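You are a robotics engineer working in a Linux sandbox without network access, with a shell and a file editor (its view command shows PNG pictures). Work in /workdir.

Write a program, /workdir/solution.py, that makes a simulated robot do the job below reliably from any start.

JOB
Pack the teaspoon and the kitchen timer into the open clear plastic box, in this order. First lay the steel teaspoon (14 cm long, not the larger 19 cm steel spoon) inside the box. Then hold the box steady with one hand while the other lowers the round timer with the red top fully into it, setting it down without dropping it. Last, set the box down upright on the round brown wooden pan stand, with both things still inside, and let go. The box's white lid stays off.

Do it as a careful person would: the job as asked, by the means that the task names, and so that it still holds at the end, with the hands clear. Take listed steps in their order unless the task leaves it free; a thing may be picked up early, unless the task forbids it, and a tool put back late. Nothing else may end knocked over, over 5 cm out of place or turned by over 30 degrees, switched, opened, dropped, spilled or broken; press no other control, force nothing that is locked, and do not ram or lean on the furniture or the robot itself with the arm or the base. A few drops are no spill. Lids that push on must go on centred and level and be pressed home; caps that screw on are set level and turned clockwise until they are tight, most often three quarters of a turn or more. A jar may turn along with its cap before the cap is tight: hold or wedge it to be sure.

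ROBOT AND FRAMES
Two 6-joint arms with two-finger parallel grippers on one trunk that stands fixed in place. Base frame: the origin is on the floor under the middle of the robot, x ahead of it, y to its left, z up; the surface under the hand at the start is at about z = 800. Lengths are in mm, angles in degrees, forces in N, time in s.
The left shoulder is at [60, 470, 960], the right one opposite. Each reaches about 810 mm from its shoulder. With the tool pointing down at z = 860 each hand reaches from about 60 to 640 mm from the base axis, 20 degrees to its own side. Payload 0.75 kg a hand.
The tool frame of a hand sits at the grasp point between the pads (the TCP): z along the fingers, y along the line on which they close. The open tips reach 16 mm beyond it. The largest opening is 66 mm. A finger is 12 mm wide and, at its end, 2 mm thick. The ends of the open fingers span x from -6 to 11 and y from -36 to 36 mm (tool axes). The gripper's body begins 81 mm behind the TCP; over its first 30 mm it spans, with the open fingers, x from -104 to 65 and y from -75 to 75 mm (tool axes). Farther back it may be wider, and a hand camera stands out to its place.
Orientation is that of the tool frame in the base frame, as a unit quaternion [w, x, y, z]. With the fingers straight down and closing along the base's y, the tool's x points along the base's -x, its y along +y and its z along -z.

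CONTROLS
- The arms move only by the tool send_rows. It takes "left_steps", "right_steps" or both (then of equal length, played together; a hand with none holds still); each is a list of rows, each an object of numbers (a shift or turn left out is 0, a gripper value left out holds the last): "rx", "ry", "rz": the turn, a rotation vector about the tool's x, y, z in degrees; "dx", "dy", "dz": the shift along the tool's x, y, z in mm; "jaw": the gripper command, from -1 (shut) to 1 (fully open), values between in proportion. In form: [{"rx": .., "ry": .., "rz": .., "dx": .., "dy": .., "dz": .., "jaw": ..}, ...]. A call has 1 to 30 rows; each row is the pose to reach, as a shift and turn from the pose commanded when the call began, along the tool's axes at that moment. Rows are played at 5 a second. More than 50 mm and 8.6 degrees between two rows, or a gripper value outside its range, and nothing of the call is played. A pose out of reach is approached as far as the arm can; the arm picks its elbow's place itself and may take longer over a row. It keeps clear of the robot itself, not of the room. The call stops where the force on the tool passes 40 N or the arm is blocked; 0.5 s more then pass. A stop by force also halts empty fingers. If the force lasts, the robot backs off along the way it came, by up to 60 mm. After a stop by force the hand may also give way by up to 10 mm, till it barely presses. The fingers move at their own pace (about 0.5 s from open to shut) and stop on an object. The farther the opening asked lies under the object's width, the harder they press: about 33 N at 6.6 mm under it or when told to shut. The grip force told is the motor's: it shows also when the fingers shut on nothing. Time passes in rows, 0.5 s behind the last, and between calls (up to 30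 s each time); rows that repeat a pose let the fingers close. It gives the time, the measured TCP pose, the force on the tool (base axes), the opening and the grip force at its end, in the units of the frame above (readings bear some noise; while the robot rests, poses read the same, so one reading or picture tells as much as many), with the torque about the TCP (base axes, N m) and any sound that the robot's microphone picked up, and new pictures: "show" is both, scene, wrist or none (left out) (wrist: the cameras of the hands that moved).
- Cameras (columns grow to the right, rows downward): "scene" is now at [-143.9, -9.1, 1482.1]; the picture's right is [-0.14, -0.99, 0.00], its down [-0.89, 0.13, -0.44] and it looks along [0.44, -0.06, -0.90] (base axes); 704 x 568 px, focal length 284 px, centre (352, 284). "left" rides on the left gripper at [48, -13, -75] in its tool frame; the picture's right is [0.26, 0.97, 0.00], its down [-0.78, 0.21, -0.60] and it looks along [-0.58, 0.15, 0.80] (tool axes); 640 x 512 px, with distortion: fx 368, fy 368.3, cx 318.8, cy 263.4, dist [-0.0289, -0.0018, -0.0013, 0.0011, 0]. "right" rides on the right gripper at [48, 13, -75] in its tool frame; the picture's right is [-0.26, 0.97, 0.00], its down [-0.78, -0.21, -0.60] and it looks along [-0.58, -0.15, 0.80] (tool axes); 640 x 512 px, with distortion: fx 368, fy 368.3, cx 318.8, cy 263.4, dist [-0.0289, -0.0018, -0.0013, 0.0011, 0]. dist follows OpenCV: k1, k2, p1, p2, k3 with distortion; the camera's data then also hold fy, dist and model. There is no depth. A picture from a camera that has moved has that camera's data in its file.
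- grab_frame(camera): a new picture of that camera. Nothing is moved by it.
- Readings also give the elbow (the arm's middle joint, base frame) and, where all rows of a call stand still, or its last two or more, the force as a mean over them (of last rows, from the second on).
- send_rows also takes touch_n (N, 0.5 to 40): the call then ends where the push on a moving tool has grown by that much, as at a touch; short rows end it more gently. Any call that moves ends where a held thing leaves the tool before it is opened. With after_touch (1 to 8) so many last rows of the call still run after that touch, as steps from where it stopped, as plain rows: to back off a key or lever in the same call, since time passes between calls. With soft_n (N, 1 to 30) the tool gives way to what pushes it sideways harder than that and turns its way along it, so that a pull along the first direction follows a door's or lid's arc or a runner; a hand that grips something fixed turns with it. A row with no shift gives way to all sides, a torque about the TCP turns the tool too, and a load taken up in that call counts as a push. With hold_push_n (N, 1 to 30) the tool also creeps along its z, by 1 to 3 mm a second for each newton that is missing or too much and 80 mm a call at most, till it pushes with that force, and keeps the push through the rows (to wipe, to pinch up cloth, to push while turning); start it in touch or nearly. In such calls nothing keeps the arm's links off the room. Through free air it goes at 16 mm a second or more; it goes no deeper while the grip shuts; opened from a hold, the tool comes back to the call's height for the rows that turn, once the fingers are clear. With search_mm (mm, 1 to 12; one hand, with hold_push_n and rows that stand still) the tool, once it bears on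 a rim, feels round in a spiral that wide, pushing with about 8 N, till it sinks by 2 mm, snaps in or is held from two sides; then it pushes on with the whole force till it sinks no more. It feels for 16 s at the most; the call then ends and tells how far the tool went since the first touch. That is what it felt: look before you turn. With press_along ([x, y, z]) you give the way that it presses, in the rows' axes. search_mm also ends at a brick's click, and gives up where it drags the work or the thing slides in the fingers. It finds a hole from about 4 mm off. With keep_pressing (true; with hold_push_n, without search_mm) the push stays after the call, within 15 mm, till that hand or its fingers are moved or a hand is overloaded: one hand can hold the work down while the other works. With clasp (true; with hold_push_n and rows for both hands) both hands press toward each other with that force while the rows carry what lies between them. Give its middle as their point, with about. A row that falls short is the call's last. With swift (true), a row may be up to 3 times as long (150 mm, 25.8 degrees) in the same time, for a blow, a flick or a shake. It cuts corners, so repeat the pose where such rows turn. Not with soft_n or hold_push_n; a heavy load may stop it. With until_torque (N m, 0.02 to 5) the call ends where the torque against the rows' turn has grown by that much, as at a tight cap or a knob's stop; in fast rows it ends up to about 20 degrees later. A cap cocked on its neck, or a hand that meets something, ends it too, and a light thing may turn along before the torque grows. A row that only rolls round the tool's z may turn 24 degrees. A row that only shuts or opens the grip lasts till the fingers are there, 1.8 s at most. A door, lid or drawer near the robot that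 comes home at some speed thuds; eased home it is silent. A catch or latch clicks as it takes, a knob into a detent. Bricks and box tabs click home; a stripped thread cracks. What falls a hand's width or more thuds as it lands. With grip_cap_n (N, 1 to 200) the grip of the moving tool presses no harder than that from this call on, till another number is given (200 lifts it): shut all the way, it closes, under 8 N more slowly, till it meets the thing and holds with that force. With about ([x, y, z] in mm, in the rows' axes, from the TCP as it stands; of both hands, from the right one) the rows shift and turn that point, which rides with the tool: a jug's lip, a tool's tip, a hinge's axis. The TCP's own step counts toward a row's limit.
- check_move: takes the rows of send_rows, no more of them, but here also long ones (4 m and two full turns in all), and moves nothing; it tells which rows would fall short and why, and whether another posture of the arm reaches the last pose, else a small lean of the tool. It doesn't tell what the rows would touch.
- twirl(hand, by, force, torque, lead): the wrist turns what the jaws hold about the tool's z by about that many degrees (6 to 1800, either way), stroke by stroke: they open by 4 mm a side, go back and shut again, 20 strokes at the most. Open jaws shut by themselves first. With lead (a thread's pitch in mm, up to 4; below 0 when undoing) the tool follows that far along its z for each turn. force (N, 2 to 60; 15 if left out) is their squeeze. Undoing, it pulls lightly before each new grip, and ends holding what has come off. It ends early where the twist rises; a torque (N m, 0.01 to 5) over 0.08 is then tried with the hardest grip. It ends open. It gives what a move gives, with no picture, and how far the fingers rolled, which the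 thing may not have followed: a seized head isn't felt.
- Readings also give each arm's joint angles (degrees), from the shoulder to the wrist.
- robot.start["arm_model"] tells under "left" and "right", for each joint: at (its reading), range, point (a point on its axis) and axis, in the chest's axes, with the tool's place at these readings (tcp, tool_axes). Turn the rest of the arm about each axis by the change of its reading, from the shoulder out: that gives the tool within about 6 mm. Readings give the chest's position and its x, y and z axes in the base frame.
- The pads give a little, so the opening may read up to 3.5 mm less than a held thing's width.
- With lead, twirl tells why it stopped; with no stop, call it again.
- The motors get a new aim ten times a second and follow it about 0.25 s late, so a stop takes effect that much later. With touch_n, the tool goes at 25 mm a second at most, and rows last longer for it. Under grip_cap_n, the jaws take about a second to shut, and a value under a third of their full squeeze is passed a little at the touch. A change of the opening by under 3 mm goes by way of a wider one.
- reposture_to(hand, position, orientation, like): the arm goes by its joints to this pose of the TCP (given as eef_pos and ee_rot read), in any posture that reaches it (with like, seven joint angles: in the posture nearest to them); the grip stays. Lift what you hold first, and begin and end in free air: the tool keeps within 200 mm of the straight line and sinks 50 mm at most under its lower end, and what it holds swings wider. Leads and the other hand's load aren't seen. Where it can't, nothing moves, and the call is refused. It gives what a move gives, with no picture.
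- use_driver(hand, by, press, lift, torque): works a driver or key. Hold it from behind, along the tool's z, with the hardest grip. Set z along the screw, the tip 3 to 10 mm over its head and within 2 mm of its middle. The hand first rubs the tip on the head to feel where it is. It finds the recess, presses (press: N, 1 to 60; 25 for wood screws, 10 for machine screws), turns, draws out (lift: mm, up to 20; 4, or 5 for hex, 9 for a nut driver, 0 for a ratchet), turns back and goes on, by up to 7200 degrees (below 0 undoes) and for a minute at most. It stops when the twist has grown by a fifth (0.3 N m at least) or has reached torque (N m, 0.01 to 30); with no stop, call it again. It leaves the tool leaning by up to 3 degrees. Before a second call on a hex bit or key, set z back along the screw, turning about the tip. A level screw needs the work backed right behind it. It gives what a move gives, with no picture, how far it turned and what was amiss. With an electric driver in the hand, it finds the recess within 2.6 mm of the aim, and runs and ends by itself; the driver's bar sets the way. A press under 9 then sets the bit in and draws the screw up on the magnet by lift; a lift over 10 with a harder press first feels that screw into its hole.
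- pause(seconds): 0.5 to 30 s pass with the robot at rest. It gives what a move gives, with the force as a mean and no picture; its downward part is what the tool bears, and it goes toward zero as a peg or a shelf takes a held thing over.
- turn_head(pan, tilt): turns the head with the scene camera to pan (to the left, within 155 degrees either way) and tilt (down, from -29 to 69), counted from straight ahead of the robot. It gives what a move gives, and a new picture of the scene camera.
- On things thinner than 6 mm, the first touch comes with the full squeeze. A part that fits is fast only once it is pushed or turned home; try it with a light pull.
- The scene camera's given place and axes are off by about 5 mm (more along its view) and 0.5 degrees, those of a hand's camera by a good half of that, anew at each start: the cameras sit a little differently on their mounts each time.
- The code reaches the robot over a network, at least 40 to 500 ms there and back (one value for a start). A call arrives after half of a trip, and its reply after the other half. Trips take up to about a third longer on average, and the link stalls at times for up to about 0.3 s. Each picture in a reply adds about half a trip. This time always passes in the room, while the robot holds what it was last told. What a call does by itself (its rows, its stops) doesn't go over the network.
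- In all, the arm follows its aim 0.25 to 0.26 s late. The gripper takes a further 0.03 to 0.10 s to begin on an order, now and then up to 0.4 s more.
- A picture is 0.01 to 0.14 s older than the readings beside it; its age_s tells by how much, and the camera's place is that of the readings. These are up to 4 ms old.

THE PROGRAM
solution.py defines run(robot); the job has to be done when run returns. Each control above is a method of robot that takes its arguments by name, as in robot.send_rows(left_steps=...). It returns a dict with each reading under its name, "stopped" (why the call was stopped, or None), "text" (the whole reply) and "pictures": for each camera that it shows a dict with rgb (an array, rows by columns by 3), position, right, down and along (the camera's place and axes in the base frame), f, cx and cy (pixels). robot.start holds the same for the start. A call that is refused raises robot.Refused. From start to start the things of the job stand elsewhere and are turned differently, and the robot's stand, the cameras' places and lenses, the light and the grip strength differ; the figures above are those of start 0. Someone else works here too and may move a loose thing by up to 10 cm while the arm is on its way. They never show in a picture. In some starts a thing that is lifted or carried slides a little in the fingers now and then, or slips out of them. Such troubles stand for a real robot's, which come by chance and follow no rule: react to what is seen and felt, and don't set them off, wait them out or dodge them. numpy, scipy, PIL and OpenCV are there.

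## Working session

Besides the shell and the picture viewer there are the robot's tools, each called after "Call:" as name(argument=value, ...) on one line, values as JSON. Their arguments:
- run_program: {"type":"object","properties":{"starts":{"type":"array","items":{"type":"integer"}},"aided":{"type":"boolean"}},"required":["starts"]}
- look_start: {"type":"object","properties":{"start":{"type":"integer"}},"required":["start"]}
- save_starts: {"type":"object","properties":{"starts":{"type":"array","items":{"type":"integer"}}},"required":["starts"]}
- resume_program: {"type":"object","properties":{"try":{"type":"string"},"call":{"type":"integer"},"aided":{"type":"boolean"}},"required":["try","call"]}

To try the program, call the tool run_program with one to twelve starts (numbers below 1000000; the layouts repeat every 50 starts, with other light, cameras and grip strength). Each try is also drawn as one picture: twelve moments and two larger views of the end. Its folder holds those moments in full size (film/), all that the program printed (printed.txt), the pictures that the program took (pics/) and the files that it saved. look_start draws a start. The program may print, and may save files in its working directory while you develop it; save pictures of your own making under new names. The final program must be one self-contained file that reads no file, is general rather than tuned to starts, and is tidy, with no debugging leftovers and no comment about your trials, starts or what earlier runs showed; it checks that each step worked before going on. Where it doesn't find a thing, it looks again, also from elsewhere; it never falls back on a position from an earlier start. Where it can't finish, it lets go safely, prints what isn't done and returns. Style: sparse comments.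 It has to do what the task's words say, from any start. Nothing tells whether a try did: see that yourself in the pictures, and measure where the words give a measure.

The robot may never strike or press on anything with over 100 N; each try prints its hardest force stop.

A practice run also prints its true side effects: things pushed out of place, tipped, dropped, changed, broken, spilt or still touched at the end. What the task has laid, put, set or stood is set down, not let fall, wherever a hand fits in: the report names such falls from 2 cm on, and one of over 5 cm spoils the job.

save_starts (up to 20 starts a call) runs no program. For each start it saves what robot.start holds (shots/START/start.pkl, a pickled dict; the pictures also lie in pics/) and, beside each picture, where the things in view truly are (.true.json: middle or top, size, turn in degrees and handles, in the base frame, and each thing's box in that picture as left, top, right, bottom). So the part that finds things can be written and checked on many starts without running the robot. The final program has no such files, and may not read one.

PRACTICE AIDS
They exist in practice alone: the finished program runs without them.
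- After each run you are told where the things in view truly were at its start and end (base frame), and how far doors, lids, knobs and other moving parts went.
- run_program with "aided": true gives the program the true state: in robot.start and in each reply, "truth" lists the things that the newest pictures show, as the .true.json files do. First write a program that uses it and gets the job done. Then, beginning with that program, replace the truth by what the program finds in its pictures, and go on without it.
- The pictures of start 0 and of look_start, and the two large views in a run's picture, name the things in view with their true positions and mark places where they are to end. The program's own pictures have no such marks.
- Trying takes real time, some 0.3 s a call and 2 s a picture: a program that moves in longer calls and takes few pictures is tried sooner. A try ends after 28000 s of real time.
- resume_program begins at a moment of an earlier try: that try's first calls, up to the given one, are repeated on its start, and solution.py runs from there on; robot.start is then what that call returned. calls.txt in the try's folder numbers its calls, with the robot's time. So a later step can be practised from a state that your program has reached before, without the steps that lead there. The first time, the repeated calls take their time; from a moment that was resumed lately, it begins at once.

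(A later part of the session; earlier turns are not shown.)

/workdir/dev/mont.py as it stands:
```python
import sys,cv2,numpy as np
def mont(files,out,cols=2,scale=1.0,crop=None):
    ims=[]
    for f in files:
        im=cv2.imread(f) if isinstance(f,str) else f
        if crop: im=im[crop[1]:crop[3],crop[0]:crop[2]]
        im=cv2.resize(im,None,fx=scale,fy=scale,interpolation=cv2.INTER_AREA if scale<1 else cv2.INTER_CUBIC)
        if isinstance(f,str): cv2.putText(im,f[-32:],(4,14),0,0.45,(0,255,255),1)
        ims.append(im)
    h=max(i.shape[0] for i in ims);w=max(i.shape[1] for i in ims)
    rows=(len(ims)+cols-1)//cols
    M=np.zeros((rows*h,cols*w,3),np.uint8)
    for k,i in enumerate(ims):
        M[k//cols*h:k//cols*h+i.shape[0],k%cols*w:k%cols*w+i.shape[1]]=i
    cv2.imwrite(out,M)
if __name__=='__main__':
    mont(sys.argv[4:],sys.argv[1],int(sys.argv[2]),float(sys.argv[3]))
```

Call:
run_program(starts=[0,1,2,3,5,6], aided=true)

```text
start 0: the program ran to its end; ended at 155 s after 90 calls; force stops 0; side effects: timer is still touched; timer/top is still touched; food box is still touched; picture: runs/013_start0/film.png
truly, at the start (base frame, mm): teaspoon middle [378.0, 26.0, 807.0], turned 13.0 degrees; food box middle [333.0, -111.0, 830.0], turned -39.0 degrees; kitchen timer middle [445.0, -331.0, 817.0], turned 25.0 degrees; wooden pan stand middle [299.0, 251.0, 807.0], turned -107.0 degrees; dial middle [445.0, -331.0, 848.0], turned to 0.0 degrees (shut 0.0, open 355.0); black grape middle [537.0, 170.0, 812.0], turned -111.0 degrees; green grape middle [532.0, 193.0, 812.0], turned -24.0 degrees; green grape middle [549.0, 148.0, 812.0], turned 82.0 degrees; black grape middle [566.0, 132.0, 812.0], turned 69.0 degrees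; orange segment middle [565.0, 163.0, 812.0], turned 141.0 degrees; banana slice middle [552.0, -3.0, 818.0], turned 30.0 degrees; orange segment middle [554.0, 212.0, 811.0], turned 95.0 degrees; banana slice middle [552.0, -3.0, 809.0], turned 21.0 degrees; banana slice middle [542.0, -37.0, 818.0], turned -84.0 degrees; green grape middle [589.0, 178.0, 812.0], turned -51.0 degrees; round cake mould middle [595.0, -285.0, 829.0], turned -90.0 degrees
truly, at the end (base frame, mm): teaspoon middle [322.0, -15.0, 811.0], turned 76.0 degrees; food box middle [323.0, -16.0, 830.0], turned -95.0 degrees; kitchen timer middle [322.0, -38.0, 894.0], turned 19.0 degrees; wooden pan stand middle [299.0, 251.0, 807.0], turned -107.0 degrees; dial middle [321.0, -38.0, 925.0], turned to 0.2 degrees (shut 0.0, open 355.0); banana slice middle [552.0, -3.0, 818.0], turned 30.0 degrees; kiwi slice middle [593.0, -8.0, 813.0], turned 170.0 degrees; black grape middle [537.0, 170.0, 812.0], turned -111.0 degrees; steel plate of cut fruit middle [605.0, -45.0, 809.0], turned -90.0 degrees; mango cube middle [614.0, 26.0, 812.0], turned -43.0 degrees; orange segment middle [554.0, 212.0, 811.0], turned 95.0 degrees; kiwi slice middle [641.0, -2.0, 817.0], turned -150.0 degrees; mango cube middle [632.0, -109.0, 827.0], turned -113.0 degrees; steel plate of wedges and grapes middle [605.0, 190.0, 809.0], turned -90.0 degrees; apple wedge middle [584.0, 226.0, 813.0], turned -82.0 degrees; top drawer middle [573.0, 258.0, 678.0], slid to 0.0 (shut 0.0, open 665.0)
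truly, parts that move: dial turns from 0 (shut) to 355 (open) degrees: 0 at the start, 0 to 0.2 on the way, 0.2 at the end; kitchen scale tare button slides from 0 (shut) to 2 (open) mm: -0 at the start, -0 to -0 on the way, -0 at the end; left burner knob turns from 0 (shut) to 140 (open) degrees: 0 at the start, 0 to 0 on the way, 0 at the end; top drawer slides from 0 (shut) to 665 (open) mm: 0 at the start, 0 to 0 on the way, 0 at the end
the box is not where it was

start 1: the program ran to its end; ended at 163 s after 88 calls; force stops 0; side effects: timer is still touched; timer/top is still touched; food box is still touched; picture: runs/013_start1/film.png
truly, at the start (base frame, mm): teaspoon middle [360.0, 107.0, 807.0], turned 177.0 degrees; food box middle [368.0, 11.0, 830.0], turned 170.0 degrees; kitchen timer middle [421.0, -163.0, 817.0], turned 165.0 degrees; wooden pan stand middle [340.0, 301.0, 807.0], turned 43.0 degrees; dial middle [421.0, -163.0, 848.0], turned to 0.0 degrees (shut 0.0, open 355.0); banana slice middle [552.0, 97.0, 818.0], turned 30.0 degrees; banana slice middle [542.0, 63.0, 818.0], turned -84.0 degrees; black grape middle [537.0, 270.0, 812.0], turned -111.0 degrees; green grape middle [549.0, 248.0, 812.0], turned 82.0 degrees; banana slice middle [552.0, 96.0, 809.0], turned 21.0 degrees; green grape middle [532.0, 293.0, 812.0], turned -24.0 degrees; banana slice middle [543.0, 61.0, 809.0], turned -76.0 degrees; black grape middle [566.0, 232.0, 812.0], turned 69.0 degrees; banana slice middle [546.0, 18.0, 818.0], turned -41.0 degrees; orange segment middle [565.0, 263.0, 812.0], turned 141.0 degrees; banana slice middle [546.0, 19.0, 809.0], turned -35.0 degrees
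truly, at the end (base frame, mm): teaspoon middle [334.0, -4.0, 811.0], turned 75.0 degrees; food box middle [336.0, -5.0, 830.0], turned 85.0 degrees; kitchen timer middle [335.0, -29.0, 898.0], turned 159.0 degrees; wooden pan stand middle [340.0, 301.0, 807.0], turned 43.0 degrees; dial middle [335.0, -29.0, 928.0], turned to 0.0 degrees (shut 0.0, open 355.0); banana slice middle [546.0, 18.0, 818.0], turned -41.0 degrees; banana slice middle [577.0, 43.0, 816.0], turned -34.0 degrees; spoilt banana slice middle [584.0, -10.0, 809.0], turned 96.0 degrees; mango cube middle [604.0, 13.0, 825.0], turned -153.0 degrees; kiwi slice middle [593.0, 92.0, 813.0], turned 170.0 degrees; mango cube middle [608.0, 40.0, 826.0], turned 87.0 degrees; steel plate of cut fruit middle [605.0, 55.0, 809.0], turned -90.0 degrees; kiwi slice middle [641.0, 98.0, 817.0], turned -150.0 degrees; black grape middle [566.0, 232.0, 812.0], turned 69.0 degrees; green grape middle [549.0, 248.0, 812.0], turned 82.0 degrees; kiwi slice middle [664.0, 30.0, 814.0], turned 129.0 degrees
truly, parts that move: dial turns from 0 (shut) to 355 (open) degrees: 0 at the start, 0 to 0 on the way, 0 at the end; left burner knob turns from 0 (shut) to 140 (open) degrees: 0 at the start, 0 to 0 on the way, 0 at the end
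the box is not where it was

start 2: the program ran to its end; ended at 168 s after 87 calls; force stops 0; side effects: timer is still touched; timer/top is still touched; food box is still touched; picture: runs/013_start2/film.png
truly, at the start (base frame, mm): teaspoon middle [337.0, 105.0, 807.0], turned -175.0 degrees; food box middle [378.0, -103.0, 830.0], turned 170.0 degrees; kitchen timer middle [350.0, -303.0, 817.0], turned -92.0 degrees; wooden pan stand middle [331.0, 301.0, 807.0], turned 158.0 degrees; dial middle [350.0, -303.0, 848.0], turned to 0.0 degrees (shut 0.0, open 355.0); banana slice middle [552.0, 47.0, 818.0], turned 30.0 degrees; black grape middle [537.0, 220.0, 812.0], turned -111.0 degrees; green grape middle [549.0, 198.0, 812.0], turned 82.0 degrees; banana slice middle [542.0, 13.0, 818.0], turned -84.0 degrees; green grape middle [532.0, 243.0, 812.0], turned -24.0 degrees; banana slice middle [552.0, 47.0, 809.0], turned 21.0 degrees; black grape middle [566.0, 182.0, 812.0], turned 69.0 degrees; orange segment middle [565.0, 213.0, 812.0], turned 141.0 degrees; banana slice middle [546.0, -32.0, 818.0], turned -41.0 degrees; orange segment middle [554.0, 262.0, 811.0], turned 95.0 degrees; kiwi slice middle [593.0, 42.0, 813.0], turned 170.0 degrees
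truly, at the end (base frame, mm): teaspoon middle [298.0, -51.0, 811.0], turned 74.0 degrees; food box middle [303.0, -52.0, 830.0], turned 82.0 degrees; kitchen timer middle [301.0, -70.0, 897.0], turned -99.0 degrees; wooden pan stand middle [331.0, 301.0, 807.0], turned 158.0 degrees; dial middle [301.0, -71.0, 927.0], turned to -0.0 degrees (shut 0.0, open 355.0); banana slice middle [546.0, -32.0, 818.0], turned -41.0 degrees; banana slice middle [552.0, 47.0, 818.0], turned 30.0 degrees; banana slice middle [577.0, -7.0, 816.0], turned -34.0 degrees; spoilt banana slice middle [584.0, -60.0, 809.0], turned 96.0 degrees; mango cube middle [604.0, -37.0, 825.0], turned -153.0 degrees; kiwi slice middle [593.0, 42.0, 813.0], turned 170.0 degrees; mango cube middle [608.0, -10.0, 826.0], turned 87.0 degrees; steel plate of cut fruit middle [605.0, 5.0, 809.0], turned -90.0 degrees; mango cube middle [632.0, -59.0, 827.0], turned -113.0 degrees; kiwi slice middle [641.0, 48.0, 817.0], turned -150.0 degrees; mango cube middle [660.0, 11.0, 813.0], turned 103.0 degrees
truly, parts that move: dial turns from 0 (shut) to 355 (open) degrees: 0 at the start, 0 to 0 on the way, -0 at the end; left burner knob turns from 0 (shut) to 140 (open) degrees: 0 at the start, 0 to 0 on the way, 0 at the end
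the box is not where it was

start 3: the program ran to its end; ended at 99 s after 67 calls; force stops 0; side effects: timer is still touched; timer/top is still touched; food box is still touched; picture: runs/013_start3/film.png
truly, at the start (base frame, mm): teaspoon middle [325.0, 156.0, 807.0], turned 159.0 degrees; food box middle [322.0, -42.0, 830.0], turned -97.0 degrees; kitchen timer middle [428.0, -169.0, 817.0], turned 106.0 degrees; wooden pan stand middle [373.0, 286.0, 807.0], turned 5.0 degrees; dial middle [428.0, -169.0, 848.0], turned to 0.0 degrees (shut 0.0, open 355.0); black grape middle [587.0, 270.0, 812.0], turned -111.0 degrees; green grape middle [582.0, 293.0, 812.0], turned -24.0 degrees; green grape middle [599.0, 248.0, 812.0], turned 82.0 degrees; banana slice middle [602.0, 97.0, 818.0], turned 30.0 degrees; black grape middle [616.0, 232.0, 812.0], turned 69.0 degrees; banana slice middle [592.0, 63.0, 818.0], turned -84.0 degrees; banana slice middle [602.0, 97.0, 809.0], turned 21.0 degrees; orange segment middle [615.0, 263.0, 812.0], turned 141.0 degrees; orange segment middle [604.0, 312.0, 811.0], turned 95.0 degrees; banana slice middle [593.0, 61.0, 809.0], turned -76.0 degrees; banana slice middle [596.0, 18.0, 818.0], turned -41.0 degrees
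truly, at the end (base frame, mm): teaspoon middle [314.0, -42.0, 811.0], turned 74.0 degrees; food box middle [317.0, -43.0, 830.0], turned -98.0 degrees; kitchen timer middle [312.0, -66.0, 897.0], turned 98.0 degrees; wooden pan stand middle [373.0, 286.0, 807.0], turned 5.0 degrees; dial middle [312.0, -66.0, 928.0], turned to 0.0 degrees (shut 0.0, open 355.0); banana slice middle [596.0, 18.0, 818.0], turned -41.0 degrees; banana slice middle [627.0, 43.0, 816.0], turned -34.0 degrees; spoilt banana slice middle [634.0, -10.0, 809.0], turned 96.0 degrees; mango cube middle [654.0, 13.0, 825.0], turned -153.0 degrees; mango cube middle [658.0, 40.0, 826.0], turned 87.0 degrees; kiwi slice middle [643.0, 92.0, 813.0], turned 170.0 degrees; mango cube middle [659.0, 40.0, 811.0], turned 85.0 degrees; steel plate of cut fruit middle [655.0, 55.0, 809.0], turned -90.0 degrees; mango cube middle [678.0, 14.0, 812.0], turned -69.0 degrees; mango cube middle [681.0, -9.0, 813.0], turned -120.0 degrees; mango cube middle [682.0, -9.0, 827.0], turned -113.0 degrees
truly, parts that move: dial turns from 0 (shut) to 355 (open) degrees: 0 at the start, 0 to 0 on the way, 0 at the end; left burner knob turns from 0 (shut) to 140 (open) degrees: 0 at the start, 0 to 0 on the way, 0 at the end
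the box is not where it was

start 5: the program ran to its end; ended at 140 s after 82 calls; force stops 0; side effects: timer is still touched; timer/top is still touched; food box is still touched; picture: runs/013_start5/film.png
truly, at the start (base frame, mm): teaspoon middle [370.0, 100.0, 807.0], turned 0.0 degrees; food box middle [343.0, -63.0, 830.0], turned 41.0 degrees; kitchen timer middle [274.0, -224.0, 817.0], turned -55.0 degrees; wooden pan stand middle [392.0, 262.0, 807.0], turned -162.0 degrees; dial middle [274.0, -224.0, 848.0], turned to 0.0 degrees (shut 0.0, open 355.0); banana slice middle [546.0, -82.0, 818.0], turned -41.0 degrees; black grape middle [537.0, 170.0, 812.0], turned -111.0 degrees; green grape middle [532.0, 193.0, 812.0], turned -24.0 degrees; banana slice middle [546.0, -81.0, 809.0], turned -35.0 degrees; green grape middle [549.0, 148.0, 812.0], turned 82.0 degrees; banana slice middle [542.0, -37.0, 818.0], turned -84.0 degrees; banana slice middle [543.0, -39.0, 809.0], turned -76.0 degrees; banana slice middle [552.0, -3.0, 818.0], turned 30.0 degrees; black grape middle [566.0, 132.0, 812.0], turned 69.0 degrees; orange segment middle [565.0, 163.0, 812.0], turned 141.0 degrees; spoilt banana slice middle [584.0, -110.0, 809.0], turned 96.0 degrees
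truly, at the end (base frame, mm): teaspoon middle [316.0, -52.0, 811.0], turned 75.0 degrees; food box middle [317.0, -53.0, 830.0], turned 87.0 degrees; kitchen timer middle [320.0, -77.0, 898.0], turned -61.0 degrees; wooden pan stand middle [392.0, 262.0, 807.0], turned -162.0 degrees; dial middle [320.0, -77.0, 928.0], turned to 0.1 degrees (shut 0.0, open 355.0); banana slice middle [542.0, -37.0, 818.0], turned -84.0 degrees; banana slice middle [552.0, -3.0, 818.0], turned 30.0 degrees; banana slice middle [546.0, -82.0, 818.0], turned -41.0 degrees; banana slice middle [577.0, -57.0, 816.0], turned -34.0 degrees; kiwi slice middle [593.0, -8.0, 813.0], turned 170.0 degrees; steel plate of cut fruit middle [605.0, -45.0, 809.0], turned -90.0 degrees; mango cube middle [608.0, -60.0, 826.0], turned 87.0 degrees; green grape middle [549.0, 148.0, 812.0], turned 82.0 degrees; black grape middle [566.0, 132.0, 812.0], turned 69.0 degrees; mango cube middle [614.0, 25.0, 812.0], turned -43.0 degrees; black grape middle [537.0, 170.0, 812.0], turned -111.0 degrees
truly, parts that move: dial turns from 0 (shut) to 355 (open) degrees: 0 at the start, 0 to 0.1 on the way, 0.1 at the end; left burner knob turns from 0 (shut) to 140 (open) degrees: 0 at the start, 0 to 0 on the way, 0 at the end; kitchen scale tare button slides from 0 (shut) to 2 (open) mm: -0 at the start, -0 to -0 on the way, -0 at the end
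the box is not where it was

start 6: the program ran to its end; ended at 115 s after 73 calls; force stops 0; side effects: none; picture: runs/013_start6/film.png
truly, at the start (base frame, mm): teaspoon middle [320.0, 155.0, 807.0], turned 176.0 degrees; food box middle [398.0, 51.0, 830.0], turned -11.0 degrees; kitchen timer middle [341.0, -146.0, 817.0], turned -168.0 degrees; wooden pan stand middle [291.0, 280.0, 807.0], turned 17.0 degrees; dial middle [341.0, -146.0, 848.0], turned to 0.0 degrees (shut 0.0, open 355.0); green grape middle [532.0, 293.0, 812.0], turned -24.0 degrees; black grape middle [537.0, 270.0, 812.0], turned -111.0 degrees; orange segment middle [554.0, 312.0, 811.0], turned 95.0 degrees; green grape middle [549.0, 248.0, 812.0], turned 82.0 degrees; orange segment middle [565.0, 263.0, 812.0], turned 141.0 degrees; apple wedge middle [584.0, 326.0, 813.0], turned -82.0 degrees; green grape middle [590.0, 359.0, 812.0], turned -23.0 degrees; black grape middle [566.0, 232.0, 812.0], turned 69.0 degrees; green grape middle [589.0, 278.0, 812.0], turned -51.0 degrees; green grape middle [608.0, 292.0, 812.0], turned 17.0 degrees; lid middle [350.0, 549.0, 813.0], turned -90.0 degrees
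truly, at the end (base frame, mm): teaspoon middle [395.0, 49.0, 811.0], turned 158.0 degrees; food box middle [396.0, 50.0, 830.0], turned -11.0 degrees; kitchen timer middle [341.0, -146.0, 817.0], turned -168.0 degrees; wooden pan stand middle [291.0, 280.0, 807.0], turned 17.0 degrees; dial middle [341.0, -146.0, 848.0], turned to 0.0 degrees (shut 0.0, open 355.0); banana slice middle [546.0, 18.0, 818.0], turned -41.0 degrees; banana slice middle [542.0, 63.0, 818.0], turned -84.0 degrees; banana slice middle [546.0, 19.0, 809.0], turned -35.0 degrees; banana slice middle [543.0, 61.0, 809.0], turned -76.0 degrees; banana slice middle [552.0, 97.0, 818.0], turned 30.0 degrees; banana slice middle [552.0, 97.0, 809.0], turned 21.0 degrees; banana slice middle [577.0, 43.0, 816.0], turned -34.0 degrees; banana slice middle [573.0, 45.0, 808.0], turned -27.0 degrees; spoilt banana slice middle [584.0, -10.0, 809.0], turned 96.0 degrees; mango cube middle [604.0, 13.0, 825.0], turned -153.0 degrees; mango cube middle [608.0, 40.0, 826.0], turned 87.0 degrees
truly, parts that move: dial turns from 0 (shut) to 355 (open) degrees: 0 at the start, 0 to 0 on the way, 0 at the end; left burner knob turns from 0 (shut) to 140 (open) degrees: 0 at the start, 0 to 0 on the way, 0 at the end
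the box is not where it was
the box is not where it was
the box is not where it was
the box is not where it was
the box is not where it was
the box is not where it was
the box is not where it was
```

```bash
cd /workdir/runs; for s in 0 1 2 3 5; do grep -B2 SETBACK 013_start$s/log.txt | head -2| cut -c1-140; done; grep -B5 -m1 SETBACK 013_start6/log.txt | cut -c1-140; f(){ ls 013_start$1/$(grep -B1 -m1 SETBACK 013_start$1/log.txt | head -1 | awk '{print $1}')*; }; python3 ../dev/mont.py /tmp/m.png 3 0.8 $(f 0) $(f 2) $(f 6)
```

```text
  v019 #90 timer m1.00 s0.53 f0.53 d [ 0.4 -0.5 -0.2 -0.3  0.  -0.3] cam [-0.  0.  0.  0.  0.  0.]
  v020 #90 box m0.67 s0.06 f0.03 d [-0.1 -0.5  0.   0.2  0.2  0. ] cam [-0.3  0.4 -0.1 -0.  -0.1  0.1]
  v019 #88 timer m1.00 s0.59 f0.59 d [ 0.5 -0.9 -0.6 -0.1  0.2 -0.2] cam [-0. -0.  0. -0. -0. -0.]
  v020 #88 box m0.71 s0.07 f0.03 d [-6.1  4.2 -1.2 -0.1  0.2 -0.6] cam [-5.3  2.2  1.1  0.1 -0.1  0.8]
  v019 #87 timer m0.98 s0.60 f0.57 d [ 0.5  0.2  0.  -0.1 -0.4 -0.1] cam [-0. -0. -0. -0.  0. -0.]
  v020 #87 box m0.65 s0.07 f0.04 d [-2.9 -3.7 -0.8 -0.2  0.3 -0.7] cam [-3.2  0.7  1.4  0.1 -0.1  0.5]
  v016 #67 timer m0.99 s0.54 f0.53 d [ 0.1  0.2  0.6 -0.5  0.3  0.4] cam [-0.  0. -0.  0.  0.  0.]
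  v017 #67 box m0.73 s0.05 f0.03 d [-2.4  3.8 -0.8 -0.   0.1  0.2] cam [-4.   2.   0.6  0.1 -0.   0.4]
  v019 #82 timer m0.95 s0.63 f0.58 d [ 1.  -0.9  0.5  0.1 -0.4  0.1] cam [-0.  0. -0.  0.  0.  0.]
  v020 #82 box m0.73 s0.06 f0.03 d [-3.7 -0.9 -0.8 -0.1  0.1  0.1] cam [-1.7  1.   0.9  0.2 -0.1  0.3]
== take_box #33 left
  #34 l move to [313.  19. 925.] err [ 0.8 -1.3  0.7] 
  v010 #35 box m0.56 s1.00 f0.44 d [ 3.6  0.1  0.   0.   0.  -0.8] cam [-0.  -1.3 -1.3 -0.3 -0.   0.8]
  #36 l move to [396.  19. 883.] err [0.2 1.  0.4] 
  v011 #37 box m0.57 s0.48 f0.08 d [-5.7 -0.8  0.1  0.   0.   0.5] cam [-0.  -1.  -1.1 -0.1 -0.   0.5]
SETBACK the box is not where it was
```

View /tmp/m.png

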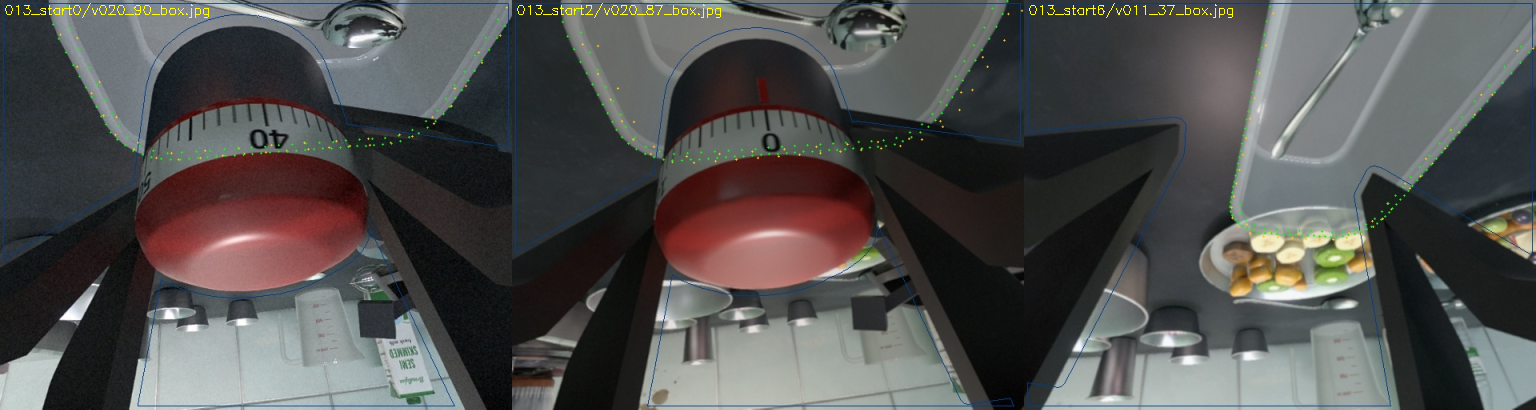

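```bash
cd /workdir/runs; for s in 0 1 2 3 5 6; do echo $s $(grep ' box m' 013_start$s/log.txt | head -8 | awk '{print $1,$4,$5,$6,"|"}'); done; grep -h places 013_start2/log.txt;grep 'TRUTH' 013_start2/log.txt | cut -c1-130 | head -8;  python3 ../dev/mont.py /tmp/m.png 3 0.8 013_start6/v010* 013_start0/v015* 013_start3/v012*
```

```text
0 v005 m0.80 s0.44 f0.33 | v010 m0.85 s1.00 f0.78 | v011 m0.80 s0.49 f0.32 | v013 m0.77 s1.00 f0.83 | v014 m0.85 s0.47 f0.43 | v015 m0.71 s0.56 f0.34 | v020 m0.67 s0.06 f0.03 |
1 v005 m0.82 s0.50 f0.44 | v010 m0.81 s0.92 f0.73 | v011 m0.71 s0.49 f0.31 | v013 m0.80 s1.00 f0.84 | v014 m0.80 s0.47 f0.39 | v015 m0.68 s0.59 f0.35 | v020 m0.71 s0.07 f0.03 |
2 v002 m0.76 s1.00 f0.75 | v003 m0.76 s0.49 f0.31 | v008 m0.73 s0.35 f0.26 | v013 m0.82 s1.00 f0.83 | v014 m0.78 s0.47 f0.41 | v015 m0.68 s0.55 f0.32 | v020 m0.65 s0.07 f0.04 |
3 v005 m0.65 s0.35 f0.28 | v010 m0.76 s1.00 f0.69 | v011 m0.80 s0.44 f0.38 | v012 m0.72 s0.72 f0.46 | v017 m0.73 s0.05 f0.03 |
5 v002 m0.83 s1.00 f0.81 | v003 m0.76 s0.50 f0.31 | v008 m0.61 s0.46 f0.28 | v013 m0.80 s1.00 f0.77 | v014 m0.77 s0.45 f0.35 | v015 m0.75 s0.51 f0.33 | v020 m0.73 s0.06 f0.03 |
6 v005 m0.87 s0.40 f0.38 | v010 m0.56 s1.00 f0.44 | v011 m0.57 s0.48 f0.08 | v013 m0.57 s1.00 f0.42 | v014 m0.57 s0.48 f0.08 | v016 m0.57 s1.00 f0.43 | v017 m0.58 s0.49 f0.15 | v019 m0.59 s1.00 f0.45 |
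  places box [ 391. -110.  800.] 170 pan stand [343. 293. 800.] 0 timer [ 364. -311.  800.] 0 teaspoon [350.  97. 800.] -176 edge 237.0
  places box [319. -63. 800.] 82 pan stand [343. 293. 800.] 0 timer [ 364. -311.  800.] 0 teaspoon [349.  97. 800.] -176 edge 237.0
  places box [317. -58. 800.] 81 pan stand [343. 293. 800.] 0 timer [ 364. -311.  800.] 0 teaspoon [349.  97. 800.] -176 edge 237.0
TRUTH #8  | d box [378, -103, 830] y170 t0 | spoon [337, 105, 807] y-175 t0 | timer [350, -303, 817] y-92 t0 0.0
TRUTH #13    before | d box [378, -103, 830] y170 t0 | spoon [337, 105, 807] y-175 t0 | timer [350, -303, 817] y-92 t0 0.0
TRUTH #14 r jaw 26 w 26.0 | d box [378, -103, 830] y170 t0 | spoon [337, 105, 807] y-175 t0 | timer [350, -303, 817] y-92 t0 0.0
TRUTH #15    before | d box [378, -103, 830] y170 t0 | spoon [337, 105, 807] y-175 t0 | timer [350, -303, 817] y-92 t0 0.0
TRUTH #21 r jaw 0 w 3.6 | d box [378, -104, 830] y170 t0 | spoon [337, 105, 807] y-175 t0 | timer [350, -303, 817] y-92 t0 0.0
TRUTH #25    before | d box [306, -56, 831] y83 t1 | spoon [337, 105, 807] y-175 t0 | timer [350, -303, 817] y-92 t0 0.0
TRUTH #29 r jaw 24 w 23.6 | d box [306, -57, 830] y83 t0 | spoon [337, 105, 807] y-175 t0 | timer [350, -303, 817] y-92 t0 0.0
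TRUTH #32  | d box [306, -57, 830] y83 t0 | spoon [337, 105, 807] y-175 t0 | timer [350, -303, 817] y-92 t0 0.0
```

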